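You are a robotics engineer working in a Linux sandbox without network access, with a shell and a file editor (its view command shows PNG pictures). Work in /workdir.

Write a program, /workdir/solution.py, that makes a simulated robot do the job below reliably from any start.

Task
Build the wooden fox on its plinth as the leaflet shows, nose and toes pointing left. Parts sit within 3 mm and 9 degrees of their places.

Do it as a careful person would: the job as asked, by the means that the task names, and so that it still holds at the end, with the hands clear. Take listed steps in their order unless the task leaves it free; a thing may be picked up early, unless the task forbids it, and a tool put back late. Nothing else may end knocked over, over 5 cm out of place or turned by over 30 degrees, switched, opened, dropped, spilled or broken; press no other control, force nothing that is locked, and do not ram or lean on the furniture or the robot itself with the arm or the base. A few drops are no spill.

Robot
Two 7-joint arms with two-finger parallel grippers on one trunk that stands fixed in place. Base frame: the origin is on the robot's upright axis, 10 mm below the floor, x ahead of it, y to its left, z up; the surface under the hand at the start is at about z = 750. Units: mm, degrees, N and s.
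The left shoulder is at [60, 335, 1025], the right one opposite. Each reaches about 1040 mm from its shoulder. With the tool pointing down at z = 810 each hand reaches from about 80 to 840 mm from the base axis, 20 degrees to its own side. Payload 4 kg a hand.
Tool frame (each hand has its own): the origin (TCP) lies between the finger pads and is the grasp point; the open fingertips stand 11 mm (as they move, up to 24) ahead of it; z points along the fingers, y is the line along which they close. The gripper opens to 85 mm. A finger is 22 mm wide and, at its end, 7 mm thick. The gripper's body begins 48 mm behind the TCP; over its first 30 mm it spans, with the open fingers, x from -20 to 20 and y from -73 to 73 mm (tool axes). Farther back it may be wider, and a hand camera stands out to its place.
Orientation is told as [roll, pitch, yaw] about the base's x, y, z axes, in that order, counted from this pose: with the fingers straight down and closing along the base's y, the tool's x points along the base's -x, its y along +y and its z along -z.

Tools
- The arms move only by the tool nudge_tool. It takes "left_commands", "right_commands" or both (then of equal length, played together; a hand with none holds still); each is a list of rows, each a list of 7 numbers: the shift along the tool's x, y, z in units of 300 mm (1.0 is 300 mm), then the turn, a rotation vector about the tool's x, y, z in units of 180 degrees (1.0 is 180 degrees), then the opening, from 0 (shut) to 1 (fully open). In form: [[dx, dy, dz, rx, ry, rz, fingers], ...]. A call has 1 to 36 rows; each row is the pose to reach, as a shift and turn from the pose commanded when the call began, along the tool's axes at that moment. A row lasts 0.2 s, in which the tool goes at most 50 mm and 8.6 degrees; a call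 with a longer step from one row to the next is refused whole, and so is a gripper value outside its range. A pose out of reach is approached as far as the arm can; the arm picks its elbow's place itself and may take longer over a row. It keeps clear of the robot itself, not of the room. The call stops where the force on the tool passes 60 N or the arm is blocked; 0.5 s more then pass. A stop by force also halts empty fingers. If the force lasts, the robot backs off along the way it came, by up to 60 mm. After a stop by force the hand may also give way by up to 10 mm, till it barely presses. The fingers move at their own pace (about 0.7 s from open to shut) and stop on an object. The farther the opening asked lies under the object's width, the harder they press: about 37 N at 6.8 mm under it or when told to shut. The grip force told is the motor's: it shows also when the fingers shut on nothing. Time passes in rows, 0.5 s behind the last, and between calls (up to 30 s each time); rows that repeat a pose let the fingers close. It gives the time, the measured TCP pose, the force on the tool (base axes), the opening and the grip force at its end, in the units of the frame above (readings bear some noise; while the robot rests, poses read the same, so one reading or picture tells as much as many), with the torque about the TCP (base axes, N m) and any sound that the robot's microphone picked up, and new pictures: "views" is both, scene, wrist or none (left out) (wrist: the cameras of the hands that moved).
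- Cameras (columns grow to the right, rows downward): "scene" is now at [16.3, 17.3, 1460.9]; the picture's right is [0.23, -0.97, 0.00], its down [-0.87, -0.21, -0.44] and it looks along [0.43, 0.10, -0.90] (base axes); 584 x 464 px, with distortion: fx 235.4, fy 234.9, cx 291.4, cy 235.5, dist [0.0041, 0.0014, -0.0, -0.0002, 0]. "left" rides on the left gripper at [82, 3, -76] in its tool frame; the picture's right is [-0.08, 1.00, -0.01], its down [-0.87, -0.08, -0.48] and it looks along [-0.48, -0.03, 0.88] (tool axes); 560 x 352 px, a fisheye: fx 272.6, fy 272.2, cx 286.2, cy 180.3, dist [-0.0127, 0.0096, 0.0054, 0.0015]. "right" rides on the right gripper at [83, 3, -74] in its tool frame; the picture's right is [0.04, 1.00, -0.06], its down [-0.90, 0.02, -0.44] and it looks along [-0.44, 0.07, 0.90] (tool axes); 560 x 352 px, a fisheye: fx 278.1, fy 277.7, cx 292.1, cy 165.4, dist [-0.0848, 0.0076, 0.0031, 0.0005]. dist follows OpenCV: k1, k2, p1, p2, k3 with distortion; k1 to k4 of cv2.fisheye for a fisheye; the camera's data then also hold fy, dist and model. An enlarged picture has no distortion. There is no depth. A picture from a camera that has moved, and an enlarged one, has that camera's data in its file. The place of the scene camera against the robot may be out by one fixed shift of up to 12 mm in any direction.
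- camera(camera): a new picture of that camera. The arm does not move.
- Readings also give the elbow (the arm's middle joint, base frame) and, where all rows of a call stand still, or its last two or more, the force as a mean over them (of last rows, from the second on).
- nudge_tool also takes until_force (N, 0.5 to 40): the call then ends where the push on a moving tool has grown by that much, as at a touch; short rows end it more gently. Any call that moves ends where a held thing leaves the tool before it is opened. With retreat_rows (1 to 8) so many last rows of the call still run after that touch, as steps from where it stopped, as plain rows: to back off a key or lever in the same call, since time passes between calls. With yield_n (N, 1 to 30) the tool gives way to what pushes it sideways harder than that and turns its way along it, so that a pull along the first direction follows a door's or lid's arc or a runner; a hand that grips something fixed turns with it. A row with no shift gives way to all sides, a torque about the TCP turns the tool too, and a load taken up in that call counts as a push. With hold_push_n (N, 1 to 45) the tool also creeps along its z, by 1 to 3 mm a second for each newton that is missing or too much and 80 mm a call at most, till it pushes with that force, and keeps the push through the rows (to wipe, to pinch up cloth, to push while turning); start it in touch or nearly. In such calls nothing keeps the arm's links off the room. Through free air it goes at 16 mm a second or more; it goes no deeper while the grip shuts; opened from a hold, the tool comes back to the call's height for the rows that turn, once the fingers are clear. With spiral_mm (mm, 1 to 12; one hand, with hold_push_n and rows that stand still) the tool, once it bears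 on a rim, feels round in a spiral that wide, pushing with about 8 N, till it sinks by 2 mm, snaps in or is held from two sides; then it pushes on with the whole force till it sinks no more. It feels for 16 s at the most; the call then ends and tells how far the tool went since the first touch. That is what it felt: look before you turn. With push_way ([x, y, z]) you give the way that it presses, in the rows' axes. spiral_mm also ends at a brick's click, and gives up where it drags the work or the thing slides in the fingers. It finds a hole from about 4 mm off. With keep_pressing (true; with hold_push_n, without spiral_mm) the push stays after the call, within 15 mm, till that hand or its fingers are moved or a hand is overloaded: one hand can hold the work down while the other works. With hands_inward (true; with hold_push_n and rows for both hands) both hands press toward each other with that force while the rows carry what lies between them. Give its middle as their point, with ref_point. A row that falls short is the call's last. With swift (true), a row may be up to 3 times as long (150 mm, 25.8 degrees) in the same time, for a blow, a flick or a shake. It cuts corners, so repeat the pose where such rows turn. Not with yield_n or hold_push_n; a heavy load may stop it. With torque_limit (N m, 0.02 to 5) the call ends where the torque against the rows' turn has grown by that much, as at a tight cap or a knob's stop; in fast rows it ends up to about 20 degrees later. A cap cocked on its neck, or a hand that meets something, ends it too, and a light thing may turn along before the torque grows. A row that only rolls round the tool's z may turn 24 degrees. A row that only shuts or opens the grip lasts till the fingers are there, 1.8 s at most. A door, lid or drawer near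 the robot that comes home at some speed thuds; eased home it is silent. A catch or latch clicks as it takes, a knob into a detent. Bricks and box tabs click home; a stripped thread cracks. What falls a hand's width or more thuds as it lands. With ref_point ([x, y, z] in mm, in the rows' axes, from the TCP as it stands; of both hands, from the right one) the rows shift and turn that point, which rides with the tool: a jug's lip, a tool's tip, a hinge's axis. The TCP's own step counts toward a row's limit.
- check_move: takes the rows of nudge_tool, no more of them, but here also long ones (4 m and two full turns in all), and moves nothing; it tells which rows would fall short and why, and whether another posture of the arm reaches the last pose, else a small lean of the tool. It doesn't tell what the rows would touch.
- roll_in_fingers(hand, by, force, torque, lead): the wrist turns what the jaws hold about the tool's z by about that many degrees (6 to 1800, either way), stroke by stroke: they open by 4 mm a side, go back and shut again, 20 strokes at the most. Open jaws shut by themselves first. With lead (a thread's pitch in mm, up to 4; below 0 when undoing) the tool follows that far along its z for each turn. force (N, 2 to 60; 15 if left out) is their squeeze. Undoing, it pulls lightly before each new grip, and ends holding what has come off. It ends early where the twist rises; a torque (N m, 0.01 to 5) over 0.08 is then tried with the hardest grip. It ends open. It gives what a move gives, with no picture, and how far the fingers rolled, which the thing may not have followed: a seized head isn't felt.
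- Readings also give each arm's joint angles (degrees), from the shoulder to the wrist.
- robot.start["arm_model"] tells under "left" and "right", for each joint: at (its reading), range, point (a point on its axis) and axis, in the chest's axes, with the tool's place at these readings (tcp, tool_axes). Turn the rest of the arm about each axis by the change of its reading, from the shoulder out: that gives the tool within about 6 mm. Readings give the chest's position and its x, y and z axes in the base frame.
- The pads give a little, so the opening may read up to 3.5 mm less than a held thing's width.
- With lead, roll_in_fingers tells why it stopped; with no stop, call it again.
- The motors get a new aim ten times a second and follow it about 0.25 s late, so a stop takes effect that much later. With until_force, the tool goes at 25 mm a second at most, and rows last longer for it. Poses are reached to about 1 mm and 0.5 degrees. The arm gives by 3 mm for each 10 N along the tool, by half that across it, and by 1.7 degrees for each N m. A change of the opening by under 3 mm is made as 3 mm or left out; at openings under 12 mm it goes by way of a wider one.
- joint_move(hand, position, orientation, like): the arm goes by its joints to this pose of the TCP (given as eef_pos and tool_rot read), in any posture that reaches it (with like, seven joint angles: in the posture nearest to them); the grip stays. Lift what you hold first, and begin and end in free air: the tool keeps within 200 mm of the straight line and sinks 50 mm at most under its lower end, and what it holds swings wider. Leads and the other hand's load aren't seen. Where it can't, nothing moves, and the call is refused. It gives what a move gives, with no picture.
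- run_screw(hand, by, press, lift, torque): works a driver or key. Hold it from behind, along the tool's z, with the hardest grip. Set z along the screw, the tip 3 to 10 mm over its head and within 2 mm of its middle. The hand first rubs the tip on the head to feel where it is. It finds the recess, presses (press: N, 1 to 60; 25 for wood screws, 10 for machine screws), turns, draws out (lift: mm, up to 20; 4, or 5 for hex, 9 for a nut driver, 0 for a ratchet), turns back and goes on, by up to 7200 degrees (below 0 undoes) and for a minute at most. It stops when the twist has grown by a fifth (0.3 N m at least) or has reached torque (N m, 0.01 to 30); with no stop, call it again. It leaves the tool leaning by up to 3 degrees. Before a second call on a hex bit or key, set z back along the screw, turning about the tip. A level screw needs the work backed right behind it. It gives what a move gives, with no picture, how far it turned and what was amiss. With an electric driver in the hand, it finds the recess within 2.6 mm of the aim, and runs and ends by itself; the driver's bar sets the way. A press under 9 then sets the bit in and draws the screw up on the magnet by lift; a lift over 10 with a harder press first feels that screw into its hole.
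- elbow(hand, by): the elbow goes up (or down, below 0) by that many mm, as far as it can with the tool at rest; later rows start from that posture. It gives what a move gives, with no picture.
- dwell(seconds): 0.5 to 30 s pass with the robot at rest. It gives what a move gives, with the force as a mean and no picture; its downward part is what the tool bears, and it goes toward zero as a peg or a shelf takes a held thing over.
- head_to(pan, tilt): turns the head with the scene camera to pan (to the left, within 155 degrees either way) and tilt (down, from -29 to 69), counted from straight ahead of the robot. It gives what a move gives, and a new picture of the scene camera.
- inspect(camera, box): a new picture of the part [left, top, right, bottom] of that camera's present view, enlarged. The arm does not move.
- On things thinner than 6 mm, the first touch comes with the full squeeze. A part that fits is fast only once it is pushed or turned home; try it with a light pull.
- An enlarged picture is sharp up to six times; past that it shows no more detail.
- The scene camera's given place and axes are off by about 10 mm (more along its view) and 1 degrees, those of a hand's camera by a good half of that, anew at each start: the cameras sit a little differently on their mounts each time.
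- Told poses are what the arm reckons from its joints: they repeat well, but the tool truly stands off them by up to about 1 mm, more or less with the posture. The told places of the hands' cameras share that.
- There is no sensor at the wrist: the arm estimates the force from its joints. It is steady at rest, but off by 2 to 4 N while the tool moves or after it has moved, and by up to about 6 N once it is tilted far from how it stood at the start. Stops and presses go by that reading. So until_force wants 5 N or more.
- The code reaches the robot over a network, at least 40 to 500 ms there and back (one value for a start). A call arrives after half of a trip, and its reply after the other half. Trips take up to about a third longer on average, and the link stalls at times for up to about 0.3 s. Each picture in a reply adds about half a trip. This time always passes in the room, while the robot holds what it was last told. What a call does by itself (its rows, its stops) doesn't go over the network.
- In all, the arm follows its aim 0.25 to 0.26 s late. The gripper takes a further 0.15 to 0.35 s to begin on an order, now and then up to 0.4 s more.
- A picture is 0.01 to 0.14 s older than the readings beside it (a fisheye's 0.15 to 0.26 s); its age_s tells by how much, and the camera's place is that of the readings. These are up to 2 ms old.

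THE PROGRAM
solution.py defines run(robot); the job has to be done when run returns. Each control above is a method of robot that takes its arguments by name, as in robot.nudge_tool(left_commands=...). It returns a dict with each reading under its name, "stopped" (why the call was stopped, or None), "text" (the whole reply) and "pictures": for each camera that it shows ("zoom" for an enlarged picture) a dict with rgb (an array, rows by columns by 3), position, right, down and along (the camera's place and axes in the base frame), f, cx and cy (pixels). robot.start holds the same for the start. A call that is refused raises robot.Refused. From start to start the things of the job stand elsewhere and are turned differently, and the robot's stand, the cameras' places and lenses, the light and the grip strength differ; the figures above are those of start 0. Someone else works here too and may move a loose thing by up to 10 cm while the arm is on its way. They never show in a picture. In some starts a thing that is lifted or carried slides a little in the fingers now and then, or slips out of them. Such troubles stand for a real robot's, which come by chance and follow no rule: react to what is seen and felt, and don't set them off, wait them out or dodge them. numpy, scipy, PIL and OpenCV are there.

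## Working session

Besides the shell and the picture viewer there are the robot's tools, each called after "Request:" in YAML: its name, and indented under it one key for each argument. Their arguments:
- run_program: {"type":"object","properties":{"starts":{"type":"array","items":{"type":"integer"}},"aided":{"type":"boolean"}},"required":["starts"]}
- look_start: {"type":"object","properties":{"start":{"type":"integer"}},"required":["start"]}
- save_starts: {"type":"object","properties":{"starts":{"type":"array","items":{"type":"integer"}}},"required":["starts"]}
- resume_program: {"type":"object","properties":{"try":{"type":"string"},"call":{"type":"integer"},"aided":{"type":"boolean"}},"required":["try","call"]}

Start 0 reads:
time: 0.0
left_eef_pos: [525.0, 139.9, 1004.9]
left_tool_rot: [0.0, 0.0, 0.0]
left_ft_force: [0.0, 0.0, 0.0]
left_torque: [0.0, 0.0, 0.0]
left_width: 85.3
left_gripper_force: 0.1
left_joint angles: [-0.3, 33.5, -39.5, 75.8, 21.0, 78.0, 141.2]
left_elbow: [289.0, 338.0, 1378.1]
right_eef_pos: [466.9, -278.5, 1079.0]
right_tool_rot: [0.0, -0.1, -0.1]
right_ft_force: [0.0, 0.0, 0.0]
right_torque: [0.0, 0.0, 0.0]
right_width: 85.3
right_gripper_force: 0.2
right_joint angles: [-38.4, 29.6, -74.7, 83.2, 28.5, 88.5, 144.9]
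right_elbow: [212.0, -463.9, 1393.9]
chest position: [0.0, -0.2, 1024.7]
chest axes: [[1.0, -0.0003, 0.0], [0.0003, 1.0, 0.0], [0.0, 0.0, 1.0]]
head pan, tilt: [13.5, 63.7]
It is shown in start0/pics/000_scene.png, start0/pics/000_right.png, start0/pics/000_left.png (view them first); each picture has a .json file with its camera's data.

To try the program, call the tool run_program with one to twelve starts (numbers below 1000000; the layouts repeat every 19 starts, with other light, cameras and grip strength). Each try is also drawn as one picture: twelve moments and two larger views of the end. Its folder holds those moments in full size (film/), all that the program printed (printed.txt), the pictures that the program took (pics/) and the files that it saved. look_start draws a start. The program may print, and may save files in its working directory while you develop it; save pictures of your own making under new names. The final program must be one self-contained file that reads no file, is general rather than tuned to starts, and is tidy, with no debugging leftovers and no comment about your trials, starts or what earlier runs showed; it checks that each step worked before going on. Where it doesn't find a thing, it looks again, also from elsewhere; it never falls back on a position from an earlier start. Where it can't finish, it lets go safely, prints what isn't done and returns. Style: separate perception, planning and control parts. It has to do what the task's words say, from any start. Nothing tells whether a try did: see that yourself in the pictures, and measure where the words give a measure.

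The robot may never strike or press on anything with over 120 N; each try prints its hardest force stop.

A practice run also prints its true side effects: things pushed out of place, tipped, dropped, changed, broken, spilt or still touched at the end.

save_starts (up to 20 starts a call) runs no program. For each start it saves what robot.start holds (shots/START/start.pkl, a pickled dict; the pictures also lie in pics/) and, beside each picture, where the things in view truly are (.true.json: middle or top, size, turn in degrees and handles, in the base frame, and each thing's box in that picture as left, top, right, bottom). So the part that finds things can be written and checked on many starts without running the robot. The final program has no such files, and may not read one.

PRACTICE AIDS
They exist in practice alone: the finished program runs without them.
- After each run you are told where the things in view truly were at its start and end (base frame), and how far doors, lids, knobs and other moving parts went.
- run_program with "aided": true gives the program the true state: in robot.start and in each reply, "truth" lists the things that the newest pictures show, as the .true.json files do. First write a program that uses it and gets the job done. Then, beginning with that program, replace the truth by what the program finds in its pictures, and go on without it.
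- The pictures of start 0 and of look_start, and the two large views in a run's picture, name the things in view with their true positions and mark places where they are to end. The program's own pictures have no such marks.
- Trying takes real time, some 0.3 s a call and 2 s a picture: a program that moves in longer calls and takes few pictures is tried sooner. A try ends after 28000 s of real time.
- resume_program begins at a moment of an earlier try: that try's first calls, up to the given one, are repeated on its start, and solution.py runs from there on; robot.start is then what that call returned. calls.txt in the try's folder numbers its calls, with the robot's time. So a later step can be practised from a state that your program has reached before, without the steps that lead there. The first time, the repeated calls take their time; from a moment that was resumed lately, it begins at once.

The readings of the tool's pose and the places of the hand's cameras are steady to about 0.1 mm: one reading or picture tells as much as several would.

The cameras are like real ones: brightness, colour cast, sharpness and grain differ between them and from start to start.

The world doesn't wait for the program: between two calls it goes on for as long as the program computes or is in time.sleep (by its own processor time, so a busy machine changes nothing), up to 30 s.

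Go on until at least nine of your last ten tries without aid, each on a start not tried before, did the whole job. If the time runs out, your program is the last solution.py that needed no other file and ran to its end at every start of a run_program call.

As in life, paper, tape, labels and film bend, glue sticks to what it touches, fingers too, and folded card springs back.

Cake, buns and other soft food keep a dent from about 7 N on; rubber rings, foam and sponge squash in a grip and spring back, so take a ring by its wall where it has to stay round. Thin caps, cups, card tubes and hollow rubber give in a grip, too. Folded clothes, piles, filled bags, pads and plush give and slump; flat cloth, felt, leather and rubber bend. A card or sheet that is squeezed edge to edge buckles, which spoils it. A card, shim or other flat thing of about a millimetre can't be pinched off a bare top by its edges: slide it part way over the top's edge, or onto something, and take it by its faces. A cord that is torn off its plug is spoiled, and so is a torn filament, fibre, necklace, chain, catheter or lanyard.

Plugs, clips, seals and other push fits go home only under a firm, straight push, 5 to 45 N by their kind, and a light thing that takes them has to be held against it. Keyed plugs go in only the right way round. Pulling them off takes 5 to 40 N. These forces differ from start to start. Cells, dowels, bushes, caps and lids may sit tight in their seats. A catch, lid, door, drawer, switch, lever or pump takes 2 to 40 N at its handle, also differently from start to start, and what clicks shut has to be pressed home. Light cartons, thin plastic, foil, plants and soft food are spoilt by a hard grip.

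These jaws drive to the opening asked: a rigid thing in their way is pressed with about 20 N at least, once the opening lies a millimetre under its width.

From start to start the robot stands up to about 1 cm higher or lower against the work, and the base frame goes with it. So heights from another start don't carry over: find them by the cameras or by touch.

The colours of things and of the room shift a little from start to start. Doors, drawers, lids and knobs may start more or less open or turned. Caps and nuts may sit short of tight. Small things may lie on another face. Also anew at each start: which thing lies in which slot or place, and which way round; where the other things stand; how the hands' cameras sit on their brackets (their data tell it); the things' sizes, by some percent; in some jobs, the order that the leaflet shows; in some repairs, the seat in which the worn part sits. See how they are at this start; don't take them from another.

```bash
cd /workdir; ls -laR . | head -50; cat start0/pics/*.json; nproc; free -g; python3 -c "import cv2, scipy, numpy; print(cv2.__version__, scipy.__version__, numpy.__version__)"; pip list 2>/dev/null
```

```text
.:
total 16
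drwxr-xr-x  4 agent agent 4096 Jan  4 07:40 .
drwxr-xr-x 22 root  root  4096 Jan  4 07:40 ..
drwxr-xr-x  2 agent agent 4096 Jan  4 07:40 pics
drwxr-xr-x  3 agent agent 4096 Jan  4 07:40 start0

./pics:
total 8
drwxr-xr-x 2 agent agent 4096 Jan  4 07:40 .
drwxr-xr-x 4 agent agent 4096 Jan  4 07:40 ..

./start0:
total 12
drwxr-xr-x 3 agent agent 4096 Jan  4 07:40 .
drwxr-xr-x 4 agent agent 4096 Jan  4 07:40 ..
drwxr-xr-x 2 agent agent 4096 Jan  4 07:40 pics

./start0/pics:
total 964
drwxr-xr-x 2 agent agent   4096 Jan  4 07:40 .
drwxr-xr-x 3 agent agent   4096 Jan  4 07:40 ..
-rw-r--r-- 1 agent agent    272 Jan  1  1970 000_left.json
-rw-r--r-- 1 agent agent 270005 Jan  1  1970 000_left.png
-rw-r--r-- 1 agent agent    272 Jan  1  1970 000_right.json
-rw-r--r-- 1 agent agent 309649 Jan  1  1970 000_right.png
-rw-r--r-- 1 agent agent    270 Jan  1  1970 000_scene.json
-rw-r--r-- 1 agent agent 381556 Jan  1  1970 000_scene.png
{"position": [444.0, 143.6, 1080.5], "right": [0.0784, 0.9968, 0.0152], "down": [0.8732, -0.076, 0.4814], "along": [0.4811, -0.0245, -0.8763], "f": 272.6, "cx": 286.2, "cy": 180.3, "fy": 272.2, "dist": [-0.0127, 0.0096, 0.0054, 0.0015], "model": "fisheye", "age_s": 0.188}{"position": [384.0, -274.8, 1151.3], "right": [-0.044, 0.9974, 0.0566], "down": [0.8961, 0.0143, 0.4438], "along": [0.4418, 0.0703, -0.8944], "f": 278.1, "cx": 292.1, "cy": 165.4, "fy": 277.7, "dist": [-0.0848, 0.0076, 0.0031, 0.0005], "model": "fisheye", "age_s": 0.176}{"position": [16.3, 17.3, 1460.9], "right": [0.2326, -0.9726, 0.0], "down": [-0.8718, -0.2085, -0.4432], "along": [0.4311, 0.1031, -0.8964], "f": 235.4, "cx": 291.4, "cy": 235.5, "fy": 234.9, "dist": [0.0041, 0.0014, -0.0, -0.0002, 0], "model": "radial", "age_s": 0.045}2
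               total        used        free      shared  buff/cache   available
Mem:               3           0           3           0           0           3
Swap:              0           0           0
4.12.0 1.16.1 2.3.5
```

View /workdir/start0/pics/000_scene.png

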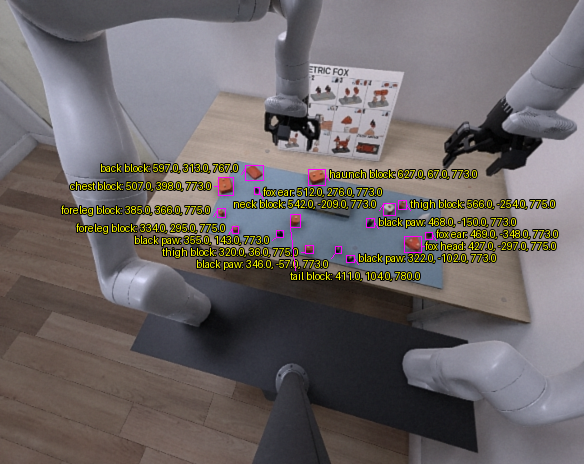

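View /workdir/start0/pics/000_left.png

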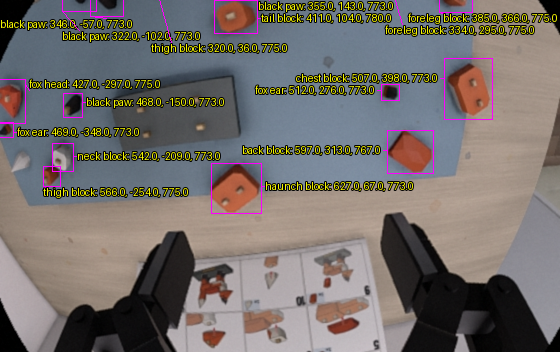

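View /workdir/start0/pics/000_right.png

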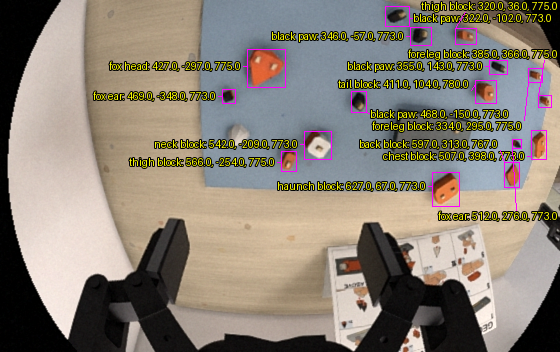

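Request:
save_starts:
  starts: [0,1,2,3,4,5,6,7,8,9,10,11,12,13,14,15,16,17,18]

```text
shots/0: start.pkl, pics/000_scene.true.json, pics/000_right.true.json, pics/000_left.true.json
shots/1: start.pkl, pics/000_scene.true.json, pics/000_right.true.json, pics/000_left.true.json
shots/2: start.pkl, pics/000_scene.true.json, pics/000_right.true.json, pics/000_left.true.json
shots/3: start.pkl, pics/000_scene.true.json, pics/000_right.true.json, pics/000_left.true.json
shots/4: start.pkl, pics/000_scene.true.json, pics/000_right.true.json, pics/000_left.true.json
shots/5: start.pkl, pics/000_scene.true.json, pics/000_right.true.json, pics/000_left.true.json
shots/6: start.pkl, pics/000_scene.true.json, pics/000_right.true.json, pics/000_left.true.json
shots/7: start.pkl, pics/000_scene.true.json, pics/000_right.true.json, pics/000_left.true.json
shots/8: start.pkl, pics/000_scene.true.json, pics/000_right.true.json, pics/000_left.true.json
shots/9: start.pkl, pics/000_scene.true.json, pics/000_right.true.json, pics/000_left.true.json
shots/10: start.pkl, pics/000_scene.true.json, pics/000_right.true.json, pics/000_left.true.json
shots/11: start.pkl, pics/000_scene.true.json, pics/000_right.true.json, pics/000_left.true.json
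shots/12: start.pkl, pics/000_scene.true.json, pics/000_right.true.json, pics/000_left.true.json
shots/13: start.pkl, pics/000_scene.true.json, pics/000_right.true.json, pics/000_left.true.json
shots/14: start.pkl, pics/000_scene.true.json, pics/000_right.true.json, pics/000_left.true.json
shots/15: start.pkl, pics/000_scene.true.json, pics/000_right.true.json, pics/000_left.true.json
shots/16: start.pkl, pics/000_scene.true.json, pics/000_right.true.json, pics/000_left.true.json
shots/17: start.pkl, pics/000_scene.true.json, pics/000_right.true.json, pics/000_left.true.json
shots/18: start.pkl, pics/000_scene.true.json, pics/000_right.true.json, pics/000_left.true.json
```

Request:
look_start:
  start: 1

```text
time: 0.0
left_eef_pos: [514.5, 173.5, 1036.7]
left_tool_rot: [0.0, 0.0, -0.1]
left_ft_force: [0.0, 0.0, 0.0]
left_torque: [0.0, 0.0, 0.0]
left_width: 85.2
left_gripper_force: 0.0
left_joint angles: [-1.1, 27.8, -32.7, 76.4, 14.8, 80.0, 148.9]
left_elbow: [252.9, 340.1, 1398.9]
right_eef_pos: [479.0, -257.3, 1048.1]
right_tool_rot: [0.0, 0.0, -0.1]
right_ft_force: [0.0, 0.0, 0.0]
right_torque: [0.0, 0.0, 0.0]
right_width: 85.2
right_gripper_force: 0.0
right_joint angles: [-32.2, 30.7, -68.8, 85.1, 28.6, 83.6, 143.0]
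right_elbow: [232.2, -450.1, 1390.0]
chest position: [-0.0, 0.1, 1024.7]
chest axes: [[1.0, -0.0004, 0.0], [0.0004, 1.0, 0.0], [0.0, 0.0, 1.0]]
head pan, tilt: [10.4, 59.8]
pictures: runs/002_start1/pics/000_scene.png, runs/002_start1/pics/000_right.png, runs/002_start1/pics/000_left.png
```

View /workdir/runs/002_start1/pics/000_scene.png

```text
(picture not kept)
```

```bash
cd /workdir; cat > solution.py <<'E'
import numpy as np
def run(robot):
    r=robot.inspect(camera='scene', box=[280,15,425,130])
    print(r['text']); print({k:(v if k!='rgb' else v.shape) for k,v in r['pictures']['zoom'].items()})
    for b in ([282,20,355,78],[350,20,423,78],[282,60,355,118],[350,60,423,118],[282,85,355,143],[350,85,423,143],[250,135,340,200],[200,120,280,180],[340,140,420,200],[135,150,235,230],[300,170,400,240]):
        robot.inspect(camera='scene', box=b)
E
python3 - <<'E'
import json
for s in range(19):
    seen={}
    for c in ['scene','left','right']:
        for t in json.load(open(f'/workdir/shots/{s}/pics/000_{c}.true.json'))['things']:
            seen[(t['name'],tuple(t['centre']))]=t
    print('start',s,len(seen))
    for t in seen.values(): print('   ',t['name'],t['centre'],t['size'],t['yaw'],t['tilt'],t['foot_top_z'],[k for k in t if k not in ('name','centre','size','yaw','tilt','foot_top_z','box')])
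E
```

```text
start 0 16
    black paw [346.0, -57.0, 773.0] [24.0, 15.0, 30.0] 174.0 0 [758.0, 788.0] []
    black paw [355.0, 143.0, 773.0] [24.0, 15.0, 30.0] 83.0 0 [758.0, 788.0] []
    black paw [468.0, -150.0, 773.0] [24.0, 15.0, 30.0] -28.0 0 [758.0, 788.0] []
    black paw [322.0, -102.0, 773.0] [24.0, 15.0, 30.0] 135.0 0 [758.0, 788.0] []
    foreleg block [385.0, 366.0, 775.0] [20.0, 16.0, 33.0] 68.0 0 [758.0, 791.0] []
    foreleg block [334.0, 295.0, 775.0] [20.0, 16.0, 33.0] -75.0 0 [758.0, 791.0] []
    thigh block [566.0, -254.0, 775.0] [29.0, 16.0, 33.0] -23.0 0 [758.0, 791.0] []
    thigh block [320.0, 36.0, 775.0] [29.0, 16.0, 33.0] 94.0 0 [758.0, 791.0] []
    chest block [507.0, 398.0, 773.0] [65.0, 50.0, 30.0] -150.0 0 [758.0, 788.0] []
    haunch block [627.0, 67.0, 773.0] [59.0, 50.0, 30.0] -56.0 0 [758.0, 788.0] []
    back block [597.0, 313.0, 767.0] [63.0, 43.0, 18.0] -125.0 0 [758.0, 776.0] []
    neck block [542.0, -209.0, 773.0] [34.0, 33.0, 30.0] -120.0 0 [758.0, 788.0] []
    fox head [427.0, -297.0, 775.0] [60.0, 48.0, 33.0] 155.0 0 [758.0, 791.0] []
    fox ear [512.0, 276.0, 773.0] [15.0, 16.0, 30.0] 79.0 0 [758.0, 788.0] []
    fox ear [469.0, -348.0, 773.0] [15.0, 16.0, 30.0] 110.0 0 [758.0, 788.0] []
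    tail block [411.0, 104.0, 780.0] [35.0, 31.0, 44.0] -78.0 0 [758.0, 803.0] []
start 1 16
    black paw [600.0, -28.0, 765.0] [24.0, 15.0, 30.0] -52.0 0 [750.0, 780.0] []
    black paw [663.0, 293.0, 765.0] [24.0, 15.0, 30.0] -131.0 0 [750.0, 780.0] []
    black paw [475.0, 180.0, 765.0] [24.0, 15.0, 30.0] -162.0 0 [750.0, 780.0] []
    black paw [490.0, 18.0, 765.0] [24.0, 15.0, 30.0] 136.0 0 [750.0, 780.0] []
    foreleg block [615.0, 383.0, 767.0] [20.0, 16.0, 33.0] 27.0 0 [750.0, 783.0] []
    foreleg block [441.0, 255.0, 767.0] [20.0, 16.0, 33.0] -119.0 0 [750.0, 783.0] []
    thigh block [669.0, -231.0, 767.0] [29.0, 16.0, 33.0] -117.0 0 [750.0, 783.0] []
    thigh block [466.0, -323.0, 758.0] [29.0, 16.0, 33.0] -61.0 0 [741.0, 775.0] []
    chest block [500.0, 493.0, 761.0] [65.0, 50.0, 30.0] -84.0 14 [739.0, 784.0] []
    haunch block [557.0, -188.0, 765.0] [59.0, 50.0, 30.0] 90.0 0 [750.0, 780.0] []
    back block [754.0, 341.0, 759.0] [63.0, 43.0, 18.0] 123.0 0 [750.0, 768.0] []
    neck block [644.0, 235.0, 765.0] [34.0, 33.0, 30.0] 105.0 0 [750.0, 780.0] []
    fox head [744.0, 234.0, 767.0] [60.0, 48.0, 33.0] -35.0 0 [750.0, 783.0] []
    fox ear [680.0, 335.0, 765.0] [15.0, 16.0, 30.0] 74.0 0 [750.0, 780.0] []
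    fox ear [772.0, -221.0, 765.0] [15.0, 16.0, 30.0] 49.0 0 [750.0, 780.0] []
    tail block [691.0, -107.0, 772.0] [35.0, 32.0, 45.0] -99.0 0 [750.0, 795.0] []
start 2 16
    black paw [483.0, 142.0, 757.0] [28.0, 17.0, 34.0] -128.0 0 [740.0, 774.0] []
    black paw [362.0, 391.0, 757.0] [28.0, 17.0, 34.0] 3.0 0 [740.0, 774.0] []
    black paw [329.0, -50.0, 757.0] [28.0, 17.0, 34.0] -169.0 0 [740.0, 774.0] []
    black paw [464.0, -222.0, 757.0] [28.0, 17.0, 34.0] -35.0 0 [740.0, 774.0] []
    foreleg block [390.0, 168.0, 759.0] [23.0, 18.0, 38.0] -36.0 0 [740.0, 778.0] []
    foreleg block [512.0, -135.0, 759.0] [23.0, 18.0, 38.0] 83.0 0 [740.0, 778.0] []
    thigh block [514.0, -225.0, 759.0] [33.0, 18.0, 38.0] -1.0 0 [740.0, 778.0] []
    thigh block [468.0, -128.0, 759.0] [33.0, 18.0, 38.0] -50.0 0 [740.0, 778.0] []
    chest block [350.0, 87.0, 757.0] [75.0, 57.0, 34.0] 75.0 0 [740.0, 774.0] []
    haunch block [566.0, 376.0, 757.0] [67.0, 57.0, 34.0] -107.0 0 [740.0, 774.0] []
    back block [536.0, 233.0, 750.0] [72.0, 49.0, 20.0] 55.0 0 [740.0, 760.0] []
    neck block [311.0, 363.0, 757.0] [39.0, 38.0, 34.0] 1.0 0 [740.0, 774.0] []
    fox head [635.0, -302.0, 759.0] [69.0, 55.0, 38.0] -125.0 0 [740.0, 778.0] []
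    fox ear [408.0, 312.0, 757.0] [17.0, 18.0, 34.0] 154.0 0 [740.0, 774.0] []
    fox ear [438.0, -266.0, 757.0] [17.0, 18.0, 34.0] -164.0 0 [740.0, 774.0] []
    tail block [560.0, -188.0, 766.0] [40.0, 36.0, 51.0] -37.0 0 [740.0, 791.0] []
start 3 16
    black paw [462.0, 354.0, 765.0] [26.0, 16.0, 33.0] -37.0 0 [748.0, 781.0] []
    black paw [339.0, 95.0, 765.0] [26.0, 16.0, 33.0] 47.0 0 [748.0, 781.0] []
    black paw [420.0, 159.0, 765.0] [26.0, 16.0, 33.0] -71.0 0 [748.0, 781.0] []
    black paw [531.0, -114.0, 765.0] [26.0, 16.0, 33.0] -29.0 0 [748.0, 781.0] []
    foreleg block [399.0, 266.0, 767.0] [22.0, 17.0, 37.0] 132.0 0 [748.0, 785.0] []
    foreleg block [343.0, 145.0, 767.0] [22.0, 17.0, 37.0] 40.0 0 [748.0, 785.0] []
    thigh block [527.0, -326.0, 767.0] [32.0, 17.0, 37.0] -111.0 0 [748.0, 785.0] []
    thigh block [377.0, -121.0, 767.0] [32.0, 17.0, 37.0] 169.0 0 [748.0, 785.0] []
    chest block [418.0, -374.0, 765.0] [72.0, 55.0, 33.0] -43.0 0 [748.0, 781.0] []
    haunch block [326.0, 323.0, 765.0] [65.0, 55.0, 33.0] -57.0 0 [748.0, 781.0] []
    back block [668.0, 51.0, 758.0] [69.0, 47.0, 19.0] 129.0 0 [748.0, 768.0] []
    neck block [352.0, 239.0, 765.0] [38.0, 37.0, 33.0] -158.0 0 [748.0, 781.0] []
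    fox head [573.0, 413.0, 767.0] [66.0, 53.0, 37.0] -118.0 0 [748.0, 785.0] []
    fox ear [503.0, 143.0, 765.0] [16.0, 17.0, 33.0] 32.0 0 [748.0, 781.0] []
    fox ear [600.0, -317.0, 765.0] [16.0, 17.0, 33.0] -102.0 0 [748.0, 781.0] []
    tail block [567.0, -189.0, 773.0] [39.0, 35.0, 49.0] -112.0 0 [748.0, 797.0] []
start 4 16
    black paw [425.0, 350.0, 756.0] [26.0, 16.0, 32.0] 150.0 0 [740.0, 772.0] []
    black paw [403.0, 424.0, 756.0] [26.0, 16.0, 32.0] -104.0 0 [740.0, 772.0] []
    black paw [431.0, -54.0, 756.0] [26.0, 16.0, 32.0] 138.0 0 [740.0, 772.0] []
    black paw [388.0, -28.0, 756.0] [26.0, 16.0, 32.0] -166.0 0 [740.0, 772.0] []
    foreleg block [483.0, 421.0, 758.0] [22.0, 17.0, 36.0] 49.0 0 [740.0, 776.0] []
    foreleg block [428.0, 302.0, 758.0] [22.0, 17.0, 36.0] -107.0 0 [740.0, 776.0] []
    thigh block [565.0, -269.0, 758.0] [31.0, 17.0, 36.0] 32.0 0 [740.0, 776.0] []
    thigh block [431.0, -231.0, 758.0] [31.0, 17.0, 36.0] -105.0 0 [740.0, 776.0] []
    chest block [377.0, 190.0, 755.0] [71.0, 54.0, 32.0] -87.0 17 [730.0, 779.0] []
    haunch block [576.0, -341.0, 756.0] [64.0, 54.0, 32.0] 138.0 0 [740.0, 772.0] []
    back block [647.0, 218.0, 750.0] [68.0, 46.0, 19.0] -66.0 0 [740.0, 759.0] []
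    neck block [496.0, 359.0, 756.0] [37.0, 36.0, 32.0] -137.0 0 [740.0, 772.0] []
    fox head [645.0, 376.0, 758.0] [65.0, 52.0, 36.0] -130.0 0 [740.0, 776.0] []
    fox ear [428.0, 76.0, 756.0] [16.0, 17.0, 32.0] 112.0 0 [740.0, 772.0] []
    fox ear [501.0, -331.0, 756.0] [16.0, 17.0, 32.0] 108.0 0 [740.0, 772.0] []
    tail block [583.0, -165.0, 764.0] [38.0, 34.0, 48.0] -123.0 0 [740.0, 788.0] []
start 5 16
    black paw [401.0, -6.0, 774.0] [27.0, 17.0, 34.0] 125.0 0 [757.0, 791.0] []
    black paw [375.0, -144.0, 774.0] [27.0, 17.0, 34.0] 25.0 0 [757.0, 791.0] []
    black paw [495.0, -152.0, 774.0] [27.0, 17.0, 34.0] 27.0 0 [757.0, 791.0] []
    black paw [377.0, -240.0, 774.0] [27.0, 17.0, 34.0] -145.0 0 [757.0, 791.0] []
    foreleg block [327.0, 249.0, 776.0] [23.0, 18.0, 38.0] 86.0 0 [757.0, 795.0] []
    foreleg block [353.0, -8.0, 776.0] [23.0, 18.0, 38.0] -120.0 0 [757.0, 795.0] []
    thigh block [422.0, -392.0, 776.0] [33.0, 18.0, 38.0] 120.0 0 [757.0, 795.0] []
    thigh block [600.0, -424.0, 776.0] [33.0, 18.0, 38.0] 116.0 0 [757.0, 795.0] []
    chest block [542.0, 363.0, 771.0] [74.0, 57.0, 34.0] 95.0 10 [748.0, 795.0] []
    haunch block [592.0, -316.0, 774.0] [67.0, 57.0, 34.0] 93.0 0 [757.0, 791.0] []
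    back block [621.0, 196.0, 767.0] [72.0, 48.0, 20.0] 30.0 0 [757.0, 777.0] []
    neck block [476.0, 233.0, 774.0] [39.0, 38.0, 34.0] 86.0 0 [757.0, 791.0] []
    fox head [668.0, 130.0, 776.0] [68.0, 55.0, 38.0] -169.0 0 [757.0, 795.0] []
    fox ear [447.0, 120.0, 774.0] [17.0, 18.0, 34.0] -16.0 0 [757.0, 791.0] []
    fox ear [590.0, -383.0, 774.0] [17.0, 18.0, 34.0] -166.0 0 [757.0, 791.0] []
    tail block [619.0, -246.0, 782.0] [40.0, 36.0, 51.0] -24.0 0 [757.0, 807.0] []
start 6 16
    black paw [409.0, 319.0, 758.0] [26.0, 16.0, 32.0] -69.0 0 [742.0, 774.0] []
    black paw [426.0, 19.0, 758.0] [26.0, 16.0, 32.0] -121.0 0 [742.0, 774.0] []
    black paw [390.0, 21.0, 758.0] [26.0, 16.0, 32.0] 78.0 0 [742.0, 774.0] []
    black paw [416.0, -215.0, 758.0] [26.0, 16.0, 32.0] 98.0 0 [742.0, 774.0] []
    foreleg block [522.0, 147.0, 760.0] [22.0, 17.0, 36.0] 75.0 0 [742.0, 778.0] []
    foreleg block [371.0, 318.0, 760.0] [22.0, 17.0, 36.0] -75.0 0 [742.0, 778.0] []
    thigh block [568.0, -287.0, 760.0] [31.0, 17.0, 36.0] -80.0 0 [742.0, 778.0] []
    thigh block [391.0, -59.0, 760.0] [31.0, 17.0, 36.0] 45.0 0 [742.0, 778.0] []
    chest block [373.0, 154.0, 758.0] [70.0, 54.0, 32.0] -128.0 0 [742.0, 774.0] []
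    haunch block [641.0, 196.0, 758.0] [63.0, 54.0, 32.0] 97.0 0 [742.0, 774.0] []
    back block [685.0, -76.0, 751.0] [68.0, 46.0, 19.0] -105.0 0 [742.0, 761.0] []
    neck block [422.0, 229.0, 758.0] [37.0, 36.0, 32.0] -157.0 0 [742.0, 774.0] []
    fox head [689.0, -438.0, 760.0] [65.0, 52.0, 36.0] 71.0 0 [742.0, 778.0] []
    fox ear [577.0, 177.0, 758.0] [16.0, 17.0, 32.0] -22.0 0 [742.0, 774.0] []
    fox ear [680.0, -305.0, 758.0] [16.0, 17.0, 32.0] 163.0 0 [742.0, 774.0] []
    tail block [620.0, -237.0, 766.0] [38.0, 34.0, 48.0] 113.0 0 [742.0, 790.0] []
start 7 16
    black paw [378.0, -26.0, 769.0] [25.0, 15.0, 31.0] 70.0 0 [754.0, 784.0] []
    black paw [364.0, 192.0, 769.0] [25.0, 15.0, 31.0] 7.0 0 [754.0, 784.0] []
    black paw [479.0, -144.0, 769.0] [25.0, 15.0, 31.0] 153.0 0 [754.0, 784.0] []
    black paw [333.0, -102.0, 769.0] [25.0, 15.0, 31.0] -91.0 0 [754.0, 784.0] []
    foreleg block [475.0, 355.0, 771.0] [21.0, 16.0, 34.0] 72.0 0 [754.0, 788.0] []
    foreleg block [341.0, -160.0, 771.0] [21.0, 16.0, 34.0] 52.0 0 [754.0, 788.0] []
    thigh block [505.0, -366.0, 771.0] [30.0, 16.0, 34.0] -110.0 0 [754.0, 788.0] []
    thigh block [418.0, -132.0, 771.0] [30.0, 16.0, 34.0] -121.0 0 [754.0, 788.0] []
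    chest block [632.0, -14.0, 769.0] [67.0, 51.0, 31.0] -24.0 0 [754.0, 784.0] []
    haunch block [515.0, 244.0, 769.0] [61.0, 51.0, 31.0] 11.0 0 [754.0, 784.0] []
    back block [646.0, 126.0, 763.0] [65.0, 44.0, 18.0] 112.0 0 [754.0, 772.0] []
    neck block [453.0, 116.0, 769.0] [35.0, 34.0, 31.0] -57.0 0 [754.0, 784.0] []
    fox head [653.0, -299.0, 771.0] [62.0, 50.0, 34.0] -129.0 0 [754.0, 788.0] []
    fox ear [304.0, 72.0, 753.0] [15.0, 16.0, 31.0] -45.0 90 [745.0, 761.0] []
    fox ear [419.0, -292.0, 769.0] [15.0, 16.0, 31.0] 38.0 0 [754.0, 784.0] []
    tail block [565.0, -217.0, 777.0] [36.0, 32.0, 46.0] -114.0 0 [754.0, 799.0] []
start 8 16
    black paw [532.0, 251.0, 757.0] [24.0, 15.0, 30.0] -158.0 0 [742.0, 772.0] []
    black paw [449.0, 182.0, 757.0] [24.0, 15.0, 30.0] -105.0 0 [742.0, 772.0] []
    black paw [516.0, -68.0, 757.0] [24.0, 15.0, 30.0] 169.0 0 [742.0, 772.0] []
    black paw [528.0, -152.0, 757.0] [24.0, 15.0, 30.0] 123.0 0 [742.0, 772.0] []
    foreleg block [429.0, 121.0, 750.0] [21.0, 16.0, 34.0] 91.0 0 [733.0, 767.0] []
    foreleg block [516.0, 115.0, 759.0] [21.0, 16.0, 34.0] 49.0 0 [742.0, 776.0] []
    thigh block [511.0, -222.0, 759.0] [29.0, 16.0, 34.0] 74.0 0 [742.0, 776.0] []
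    thigh block [549.0, -124.0, 759.0] [29.0, 16.0, 34.0] -14.0 0 [742.0, 776.0] []
    chest block [604.0, 319.0, 757.0] [66.0, 51.0, 30.0] -17.0 0 [742.0, 772.0] []
    haunch block [630.0, -256.0, 757.0] [60.0, 51.0, 30.0] 53.0 0 [742.0, 772.0] []
    back block [704.0, 300.0, 751.0] [64.0, 43.0, 18.0] 51.0 0 [742.0, 760.0] []
    neck block [411.0, 451.0, 757.0] [35.0, 34.0, 30.0] 82.0 0 [742.0, 772.0] []
    fox head [735.0, 142.0, 759.0] [61.0, 49.0, 34.0] -15.0 0 [742.0, 776.0] []
    fox ear [517.0, 368.0, 757.0] [15.0, 16.0, 30.0] -92.0 0 [742.0, 772.0] []
    fox ear [765.0, -132.0, 757.0] [15.0, 16.0, 30.0] 177.0 0 [742.0, 772.0] []
    tail block [685.0, -79.0, 765.0] [36.0, 32.0, 45.0] -142.0 0 [742.0, 787.0] []
start 9 16
    black paw [302.0, 359.0, 763.0] [26.0, 16.0, 32.0] -155.0 0 [747.0, 779.0] []
    black paw [317.0, 303.0, 763.0] [26.0, 16.0, 32.0] -63.0 0 [747.0, 779.0] []
    black paw [325.0, -78.0, 763.0] [26.0, 16.0, 32.0] -158.0 0 [747.0, 779.0] []
    black paw [458.0, -128.0, 763.0] [26.0, 16.0, 32.0] 118.0 0 [747.0, 779.0] []
    foreleg block [284.0, 142.0, 756.0] [22.0, 17.0, 36.0] -81.0 0 [738.0, 774.0] []
    foreleg block [464.0, 172.0, 765.0] [22.0, 17.0, 36.0] -104.0 0 [747.0, 783.0] []
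    thigh block [394.0, -329.0, 765.0] [31.0, 17.0, 36.0] -64.0 0 [747.0, 783.0] []
    thigh block [331.0, -306.0, 765.0] [31.0, 17.0, 36.0] -147.0 0 [747.0, 783.0] []
    chest block [311.0, 32.0, 763.0] [70.0, 54.0, 32.0] 20.0 0 [747.0, 779.0] []
    haunch block [471.0, -310.0, 763.0] [63.0, 54.0, 32.0] -37.0 0 [747.0, 779.0] []
    back block [569.0, 175.0, 756.0] [68.0, 46.0, 19.0] -167.0 0 [747.0, 766.0] []
    neck block [519.0, -192.0, 763.0] [37.0, 36.0, 32.0] -160.0 0 [747.0, 779.0] []
    fox head [641.0, 77.0, 759.0] [65.0, 52.0, 36.0] 165.0 15 [731.0, 786.0] []
    fox ear [380.0, 84.0, 763.0] [16.0, 17.0, 32.0] -142.0 0 [747.0, 779.0] []
    fox ear [438.0, -385.0, 763.0] [16.0, 17.0, 32.0] 100.0 0 [747.0, 779.0] []
    tail block [382.0, 274.0, 771.0] [38.0, 34.0, 48.0] 91.0 0 [747.0, 795.0] []
start 10 16
    black paw [420.0, -273.0, 768.0] [28.0, 17.0, 34.0] -23.0 0 [751.0, 786.0] []
    black paw [390.0, 251.0, 768.0] [28.0, 17.0, 34.0] -163.0 0 [751.0, 786.0] []
    black paw [338.0, -412.0, 768.0] [28.0, 17.0, 34.0] -88.0 0 [751.0, 786.0] []
    black paw [390.0, -189.0, 768.0] [28.0, 17.0, 34.0] 137.0 0 [751.0, 786.0] []
    foreleg block [383.0, 115.0, 771.0] [23.0, 18.0, 38.0] 32.0 0 [751.0, 790.0] []
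    foreleg block [438.0, 84.0, 771.0] [23.0, 18.0, 38.0] 5.0 0 [751.0, 790.0] []
    thigh block [596.0, -430.0, 771.0] [33.0, 18.0, 38.0] -97.0 0 [751.0, 790.0] []
    thigh block [405.0, -344.0, 771.0] [33.0, 18.0, 38.0] -175.0 0 [751.0, 790.0] []
    chest block [467.0, -399.0, 768.0] [75.0, 58.0, 34.0] 128.0 0 [751.0, 786.0] []
    haunch block [387.0, -118.0, 768.0] [68.0, 58.0, 34.0] 0.0 0 [751.0, 786.0] []
    back block [621.0, 145.0, 762.0] [73.0, 49.0, 20.0] 0.0 0 [751.0, 772.0] []
    neck block [531.0, 266.0, 768.0] [39.0, 38.0, 34.0] -112.0 0 [751.0, 786.0] []
    fox head [667.0, -79.0, 771.0] [69.0, 55.0, 38.0] -121.0 0 [751.0, 790.0] []
    fox ear [394.0, -28.0, 768.0] [17.0, 18.0, 34.0] -28.0 0 [751.0, 786.0] []
    fox ear [339.0, -477.0, 768.0] [17.0, 18.0, 34.0] -158.0 0 [751.0, 786.0] []
    tail block [569.0, -299.0, 777.0] [41.0, 36.0, 51.0] -77.0 0 [751.0, 803.0] []
start 11 16
    black paw [314.0, -90.0, 764.0] [27.0, 17.0, 33.0] -86.0 0 [747.0, 780.0] []
    black paw [292.0, 483.0, 746.0] [27.0, 17.0, 33.0] 180.0 90 [738.0, 755.0] []
    black paw [246.0, -170.0, 764.0] [27.0, 17.0, 33.0] 8.0 0 [747.0, 780.0] []
    black paw [266.0, -242.0, 764.0] [27.0, 17.0, 33.0] 126.0 0 [747.0, 780.0] []
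    foreleg block [300.0, 427.0, 766.0] [23.0, 18.0, 37.0] -120.0 0 [747.0, 784.0] []
    foreleg block [309.0, 495.0, 757.0] [23.0, 18.0, 37.0] 2.0 0 [738.0, 775.0] []
    thigh block [510.0, -233.0, 766.0] [32.0, 18.0, 37.0] 112.0 0 [747.0, 784.0] []
    thigh block [284.0, 125.0, 766.0] [32.0, 18.0, 37.0] 15.0 0 [747.0, 784.0] []
    chest block [362.0, 319.0, 764.0] [73.0, 56.0, 33.0] 51.0 0 [747.0, 780.0] []
    haunch block [306.0, -168.0, 764.0] [66.0, 56.0, 33.0] 75.0 0 [747.0, 780.0] []
    back block [498.0, 311.0, 757.0] [70.0, 48.0, 20.0] -41.0 0 [747.0, 767.0] []
    neck block [234.0, 335.0, 764.0] [38.0, 37.0, 33.0] 135.0 0 [747.0, 780.0] []
    fox head [537.0, 190.0, 766.0] [67.0, 54.0, 37.0] -6.0 0 [747.0, 784.0] []
    fox ear [189.0, 168.0, 744.0] [17.0, 18.0, 33.0] 95.0 112 [730.0, 759.0] []
    fox ear [446.0, -246.0, 764.0] [17.0, 18.0, 33.0] 153.0 0 [747.0, 780.0] []
    tail block [455.0, -111.0, 772.0] [39.0, 35.0, 50.0] 32.0 0 [747.0, 797.0] []
start 12 16
    black paw [429.0, 351.0, 755.0] [25.0, 15.0, 31.0] 87.0 0 [739.0, 770.0] []
    black paw [471.0, 82.0, 755.0] [25.0, 15.0, 31.0] -45.0 0 [739.0, 770.0] []
    black paw [480.0, -397.0, 755.0] [25.0, 15.0, 31.0] -126.0 0 [739.0, 770.0] []
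    black paw [458.0, -92.0, 755.0] [25.0, 15.0, 31.0] 159.0 0 [739.0, 770.0] []
    foreleg block [433.0, -17.0, 757.0] [21.0, 16.0, 35.0] -52.0 0 [739.0, 774.0] []
    foreleg block [520.0, 375.0, 757.0] [21.0, 16.0, 35.0] -124.0 0 [739.0, 774.0] []
    thigh block [675.0, -334.0, 757.0] [30.0, 16.0, 35.0] -61.0 0 [739.0, 774.0] []
    thigh block [468.0, -29.0, 757.0] [30.0, 16.0, 35.0] -92.0 0 [739.0, 774.0] []
    chest block [503.0, 291.0, 755.0] [68.0, 52.0, 31.0] 45.0 0 [739.0, 770.0] []
    haunch block [737.0, 129.0, 755.0] [61.0, 52.0, 31.0] -14.0 0 [739.0, 770.0] []
    back block [716.0, -35.0, 749.0] [65.0, 44.0, 18.0] 129.0 0 [739.0, 758.0] []
    neck block [615.0, -193.0, 755.0] [36.0, 35.0, 31.0] -33.0 0 [739.0, 770.0] []
    fox head [570.0, -314.0, 757.0] [62.0, 50.0, 35.0] 158.0 0 [739.0, 774.0] []
    fox ear [628.0, 363.0, 755.0] [15.0, 16.0, 31.0] -25.0 0 [739.0, 770.0] []
    fox ear [442.0, -276.0, 755.0] [15.0, 16.0, 31.0] -65.0 0 [739.0, 770.0] []
    tail block [452.0, 201.0, 763.0] [37.0, 33.0, 46.0] -118.0 0 [739.0, 786.0] []
start 13 16
    black paw [522.0, -115.0, 767.0] [25.0, 15.0, 31.0] -42.0 0 [751.0, 782.0] []
    black paw [577.0, 123.0, 767.0] [25.0, 15.0, 31.0] -8.0 0 [751.0, 782.0] []
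    black paw [518.0, -233.0, 767.0] [25.0, 15.0, 31.0] 9.0 0 [751.0, 782.0] []
    black paw [414.0, -57.0, 767.0] [25.0, 15.0, 31.0] 18.0 0 [751.0, 782.0] []
    foreleg block [414.0, 113.0, 769.0] [21.0, 16.0, 34.0] 132.0 0 [751.0, 786.0] []
    foreleg block [413.0, 373.0, 769.0] [21.0, 16.0, 34.0] 92.0 0 [751.0, 786.0] []
    thigh block [631.0, -282.0, 769.0] [30.0, 16.0, 34.0] -31.0 0 [751.0, 786.0] []
    thigh block [518.0, 146.0, 769.0] [30.0, 16.0, 34.0] -35.0 0 [751.0, 786.0] []
    chest block [544.0, 343.0, 767.0] [68.0, 52.0, 31.0] -63.0 0 [751.0, 782.0] []
    haunch block [640.0, 362.0, 767.0] [61.0, 52.0, 31.0] -166.0 0 [751.0, 782.0] []
    back block [730.0, 188.0, 760.0] [65.0, 44.0, 18.0] -116.0 16 [742.0, 778.0] []
    neck block [613.0, 429.0, 758.0] [35.0, 34.0, 31.0] 5.0 0 [743.0, 773.0] []
    fox head [509.0, -304.0, 769.0] [62.0, 50.0, 34.0] 112.0 0 [751.0, 786.0] []
    fox ear [453.0, 319.0, 767.0] [15.0, 16.0, 31.0] 177.0 0 [751.0, 782.0] []
    fox ear [437.0, -324.0, 767.0] [15.0, 16.0, 31.0] -75.0 0 [751.0, 782.0] []
    tail block [572.0, -177.0, 774.0] [36.0, 33.0, 46.0] -145.0 0 [751.0, 797.0] []
start 14 16
    black paw [417.0, 238.0, 770.0] [28.0, 17.0, 34.0] 56.0 0 [753.0, 787.0] []
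    black paw [581.0, 428.0, 770.0] [28.0, 17.0, 34.0] -109.0 0 [753.0, 787.0] []
    black paw [422.0, -272.0, 770.0] [28.0, 17.0, 34.0] -24.0 0 [753.0, 787.0] []
    black paw [437.0, -95.0, 770.0] [28.0, 17.0, 34.0] -120.0 0 [753.0, 787.0] []
    foreleg block [630.0, 479.0, 764.0] [23.0, 18.0, 38.0] -15.0 0 [745.0, 783.0] []
    foreleg block [572.0, 187.0, 772.0] [23.0, 18.0, 38.0] 107.0 0 [753.0, 791.0] []
    thigh block [478.0, -296.0, 772.0] [33.0, 18.0, 38.0] -140.0 0 [753.0, 791.0] []
    thigh block [556.0, -133.0, 772.0] [33.0, 18.0, 38.0] 75.0 0 [753.0, 791.0] []
    chest block [497.0, 171.0, 770.0] [75.0, 57.0, 34.0] 122.0 0 [753.0, 787.0] []
    haunch block [608.0, -305.0, 770.0] [67.0, 57.0, 34.0] -94.0 0 [753.0, 787.0] []
    back block [635.0, 237.0, 763.0] [72.0, 49.0, 20.0] 104.0 0 [753.0, 773.0] []
    neck block [515.0, 426.0, 770.0] [39.0, 38.0, 34.0] 28.0 0 [753.0, 787.0] []
    fox head [741.0, 298.0, 772.0] [69.0, 55.0, 38.0] 172.0 0 [753.0, 791.0] []
    fox ear [514.0, 237.0, 770.0] [17.0, 18.0, 34.0] 5.0 0 [753.0, 787.0] []
    fox ear [527.0, -192.0, 770.0] [17.0, 18.0, 34.0] 110.0 0 [753.0, 787.0] []
    tail block [629.0, -126.0, 779.0] [40.0, 36.0, 51.0] -86.0 0 [753.0, 804.0] []
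start 15 16
    black paw [444.0, 225.0, 760.0] [24.0, 15.0, 30.0] 91.0 0 [745.0, 775.0] []
    black paw [381.0, 45.0, 760.0] [24.0, 15.0, 30.0] -94.0 0 [745.0, 775.0] []
    black paw [362.0, 238.0, 760.0] [24.0, 15.0, 30.0] 97.0 0 [745.0, 775.0] []
    black paw [414.0, -51.0, 760.0] [24.0, 15.0, 30.0] -142.0 0 [745.0, 775.0] []
    foreleg block [425.0, 503.0, 745.0] [20.0, 16.0, 33.0] -151.0 88 [736.0, 753.0] []
    foreleg block [560.0, -95.0, 762.0] [20.0, 16.0, 33.0] 6.0 0 [745.0, 779.0] []
    thigh block [440.0, -200.0, 762.0] [29.0, 16.0, 33.0] 17.0 0 [745.0, 779.0] []
    thigh block [527.0, 211.0, 762.0] [29.0, 16.0, 33.0] 98.0 0 [745.0, 779.0] []
    chest block [659.0, 268.0, 760.0] [65.0, 50.0, 30.0] -160.0 0 [745.0, 775.0] []
    haunch block [482.0, 379.0, 760.0] [59.0, 50.0, 30.0] 106.0 0 [745.0, 775.0] []
    back block [667.0, 16.0, 754.0] [63.0, 43.0, 18.0] -31.0 0 [745.0, 763.0] []
    neck block [368.0, 471.0, 760.0] [34.0, 33.0, 30.0] 98.0 0 [745.0, 775.0] []
    fox head [682.0, -146.0, 762.0] [60.0, 48.0, 33.0] -60.0 0 [745.0, 779.0] []
    fox ear [423.0, 312.0, 760.0] [15.0, 16.0, 30.0] 123.0 0 [745.0, 775.0] []
    fox ear [577.0, -263.0, 760.0] [15.0, 16.0, 30.0] -173.0 0 [745.0, 775.0] []
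    tail block [604.0, -106.0, 768.0] [35.0, 31.0, 44.0] 26.0 0 [745.0, 790.0] []
start 16 16
    black paw [412.0, 258.0, 765.0] [28.0, 17.0, 34.0] -51.0 0 [747.0, 782.0] []
    black paw [493.0, 290.0, 765.0] [28.0, 17.0, 34.0] 63.0 0 [747.0, 782.0] []
    black paw [361.0, -243.0, 765.0] [28.0, 17.0, 34.0] 60.0 0 [747.0, 782.0] []
    black paw [377.0, -26.0, 765.0] [28.0, 17.0, 34.0] -156.0 0 [747.0, 782.0] []
    foreleg block [418.0, 339.0, 767.0] [24.0, 18.0, 39.0] -25.0 0 [747.0, 786.0] []
    foreleg block [425.0, 217.0, 767.0] [24.0, 18.0, 39.0] 148.0 0 [747.0, 786.0] []
    thigh block [603.0, -279.0, 767.0] [33.0, 18.0, 39.0] 49.0 0 [747.0, 786.0] []
    thigh block [397.0, 75.0, 767.0] [33.0, 18.0, 39.0] -95.0 0 [747.0, 786.0] []
    chest block [488.0, -138.0, 765.0] [76.0, 58.0, 34.0] -152.0 0 [747.0, 782.0] []
    haunch block [614.0, 240.0, 765.0] [68.0, 58.0, 34.0] 10.0 0 [747.0, 782.0] []
    back block [628.0, 453.0, 758.0] [73.0, 50.0, 20.0] 116.0 0 [747.0, 768.0] []
    neck block [398.0, 478.0, 762.0] [40.0, 39.0, 34.0] -136.0 17 [738.0, 787.0] []
    fox head [716.0, 271.0, 767.0] [70.0, 56.0, 39.0] 168.0 0 [747.0, 786.0] []
    fox ear [627.0, 310.0, 765.0] [17.0, 18.0, 34.0] -22.0 0 [747.0, 782.0] []
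    fox ear [564.0, -178.0, 765.0] [17.0, 18.0, 34.0] -78.0 0 [747.0, 782.0] []
    tail block [589.0, -108.0, 773.0] [41.0, 37.0, 52.0] 99.0 0 [747.0, 799.0] []
start 17 16
    black paw [264.0, 127.0, 763.0] [24.0, 15.0, 30.0] -82.0 0 [748.0, 778.0] []
    black paw [371.0, 250.0, 763.0] [24.0, 15.0, 30.0] -175.0 0 [748.0, 778.0] []
    black paw [438.0, -292.0, 763.0] [24.0, 15.0, 30.0] -105.0 0 [748.0, 778.0] []
    black paw [319.0, -27.0, 763.0] [24.0, 15.0, 30.0] 71.0 0 [748.0, 778.0] []
    foreleg block [263.0, 376.0, 765.0] [21.0, 16.0, 34.0] -35.0 0 [748.0, 782.0] []
    foreleg block [346.0, 471.0, 765.0] [21.0, 16.0, 34.0] 71.0 0 [748.0, 782.0] []
    thigh block [459.0, -213.0, 765.0] [29.0, 16.0, 34.0] 160.0 0 [748.0, 782.0] []
    thigh block [332.0, -284.0, 765.0] [29.0, 16.0, 34.0] 177.0 0 [748.0, 782.0] []
    chest block [479.0, 474.0, 763.0] [66.0, 51.0, 30.0] 0.0 0 [748.0, 778.0] []
    haunch block [305.0, 197.0, 763.0] [60.0, 51.0, 30.0] -128.0 0 [748.0, 778.0] []
    back block [522.0, 269.0, 757.0] [64.0, 43.0, 18.0] -55.0 0 [748.0, 766.0] []
    neck block [463.0, -75.0, 763.0] [35.0, 34.0, 30.0] -47.0 0 [748.0, 778.0] []
    fox head [548.0, -212.0, 765.0] [61.0, 49.0, 34.0] -104.0 0 [748.0, 782.0] []
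    fox ear [381.0, 346.0, 763.0] [15.0, 16.0, 30.0] 91.0 0 [748.0, 778.0] []
    fox ear [353.0, -231.0, 763.0] [15.0, 16.0, 30.0] -117.0 0 [748.0, 778.0] []
    tail block [318.0, 396.0, 771.0] [36.0, 32.0, 45.0] 165.0 0 [748.0, 793.0] []
start 18 16
    black paw [408.0, 287.0, 755.0] [26.0, 16.0, 33.0] 155.0 0 [739.0, 772.0] []
    black paw [424.0, 2.0, 755.0] [26.0, 16.0, 33.0] -105.0 0 [739.0, 772.0] []
    black paw [428.0, 83.0, 755.0] [26.0, 16.0, 33.0] 171.0 0 [739.0, 772.0] []
    black paw [487.0, -463.0, 737.0] [26.0, 16.0, 33.0] -89.0 119 [718.0, 757.0] []
    foreleg block [579.0, 310.0, 757.0] [22.0, 17.0, 37.0] -118.0 0 [739.0, 776.0] []
    foreleg block [404.0, 223.0, 757.0] [22.0, 17.0, 37.0] 147.0 0 [739.0, 776.0] []
    thigh block [496.0, -366.0, 757.0] [32.0, 17.0, 37.0] 172.0 0 [739.0, 776.0] []
    thigh block [468.0, -55.0, 757.0] [32.0, 17.0, 37.0] 62.0 0 [739.0, 776.0] []
    chest block [532.0, 171.0, 755.0] [72.0, 55.0, 33.0] 163.0 0 [739.0, 772.0] []
    haunch block [676.0, 336.0, 755.0] [65.0, 55.0, 33.0] 30.0 0 [739.0, 772.0] []
    back block [676.0, 245.0, 749.0] [69.0, 47.0, 19.0] 40.0 0 [739.0, 758.0] []
    neck block [568.0, 389.0, 746.0] [38.0, 37.0, 33.0] 45.0 0 [730.0, 763.0] []
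    fox head [581.0, -306.0, 757.0] [66.0, 53.0, 37.0] -138.0 0 [739.0, 776.0] []
    fox ear [383.0, 177.0, 746.0] [16.0, 17.0, 33.0] 90.0 0 [730.0, 763.0] []
    fox ear [638.0, -391.0, 755.0] [16.0, 17.0, 33.0] 142.0 0 [739.0, 772.0] []
    tail block [657.0, -226.0, 763.0] [39.0, 35.0, 49.0] -178.0 0 [739.0, 788.0] []
```

Request:
run_program:
  starts: [1]
  aided: true

```text
start 1: the program ran to its end; ended at 2 s after 12 calls; force stops 0; side effects: none; picture: runs/003_start1/film.png
truly, at the start (base frame, mm): black paw middle [600.0, -28.0, 765.0], turned -52.0 degrees; black paw middle [663.0, 293.0, 765.0], turned -131.0 degrees; black paw middle [475.0, 180.0, 765.0], turned -162.0 degrees; black paw middle [490.0, 18.0, 765.0], turned 136.0 degrees; foreleg block middle [615.0, 383.0, 767.0], turned 27.0 degrees; foreleg block middle [441.0, 255.0, 767.0], turned -119.0 degrees; thigh block middle [669.0, -231.0, 767.0], turned -117.0 degrees; thigh block middle [466.0, -323.0, 758.0], turned -61.0 degrees; chest block middle [500.0, 493.0, 761.0], turned -84.0 degrees; haunch block middle [557.0, -188.0, 765.0], turned 90.0 degrees; back block middle [754.0, 341.0, 759.0], turned 123.0 degrees; neck block middle [644.0, 235.0, 765.0], turned 105.0 degrees; fox head middle [744.0, 234.0, 767.0], turned -35.0 degrees; fox ear middle [680.0, 335.0, 765.0], turned 74.0 degrees; fox ear middle [772.0, -221.0, 765.0], turned 49.0 degrees; tail block middle [691.0, -107.0, 772.0], turned -99.0 degrees
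truly, at the end (base frame, mm): black paw middle [600.0, -28.0, 765.0], turned -52.0 degrees; black paw middle [663.0, 293.0, 765.0], turned -131.0 degrees; black paw middle [475.0, 180.0, 765.0], turned -162.0 degrees; black paw middle [490.0, 18.0, 765.0], turned 136.0 degrees; foreleg block middle [615.0, 383.0, 767.0], turned 27.0 degrees; foreleg block middle [441.0, 255.0, 767.0], turned -119.0 degrees; thigh block middle [669.0, -231.0, 767.0], turned -117.0 degrees; thigh block middle [466.0, -323.0, 758.0], turned -61.0 degrees; chest block middle [500.0, 493.0, 761.0], turned -84.0 degrees; haunch block middle [557.0, -188.0, 765.0], turned 90.0 degrees; back block middle [754.0, 341.0, 759.0], turned 123.0 degrees; neck block middle [644.0, 235.0, 765.0], turned 105.0 degrees; fox head middle [744.0, 234.0, 767.0], turned -35.0 degrees; fox ear middle [680.0, 335.0, 765.0], turned 74.0 degrees; fox ear middle [772.0, -221.0, 765.0], turned 49.0 degrees; tail block middle [691.0, -107.0, 772.0], turned -99.0 degrees
3.98 times; it has an f, cx and cy of its own
{'position': array([  23.2,   14.6, 1466.2]), 'right': array([ 0.181 , -0.9835,  0.    ]), 'down': array([-0.8497, -0.1564, -0.5035]), 'along': array([ 0.4952,  0.0911, -0.864 ]), 'f': 1201.0, 'cx': 25.4, 'cy': 865.7, 'age_s': 0.044, 'rgb': (462, 584, 3)}
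```

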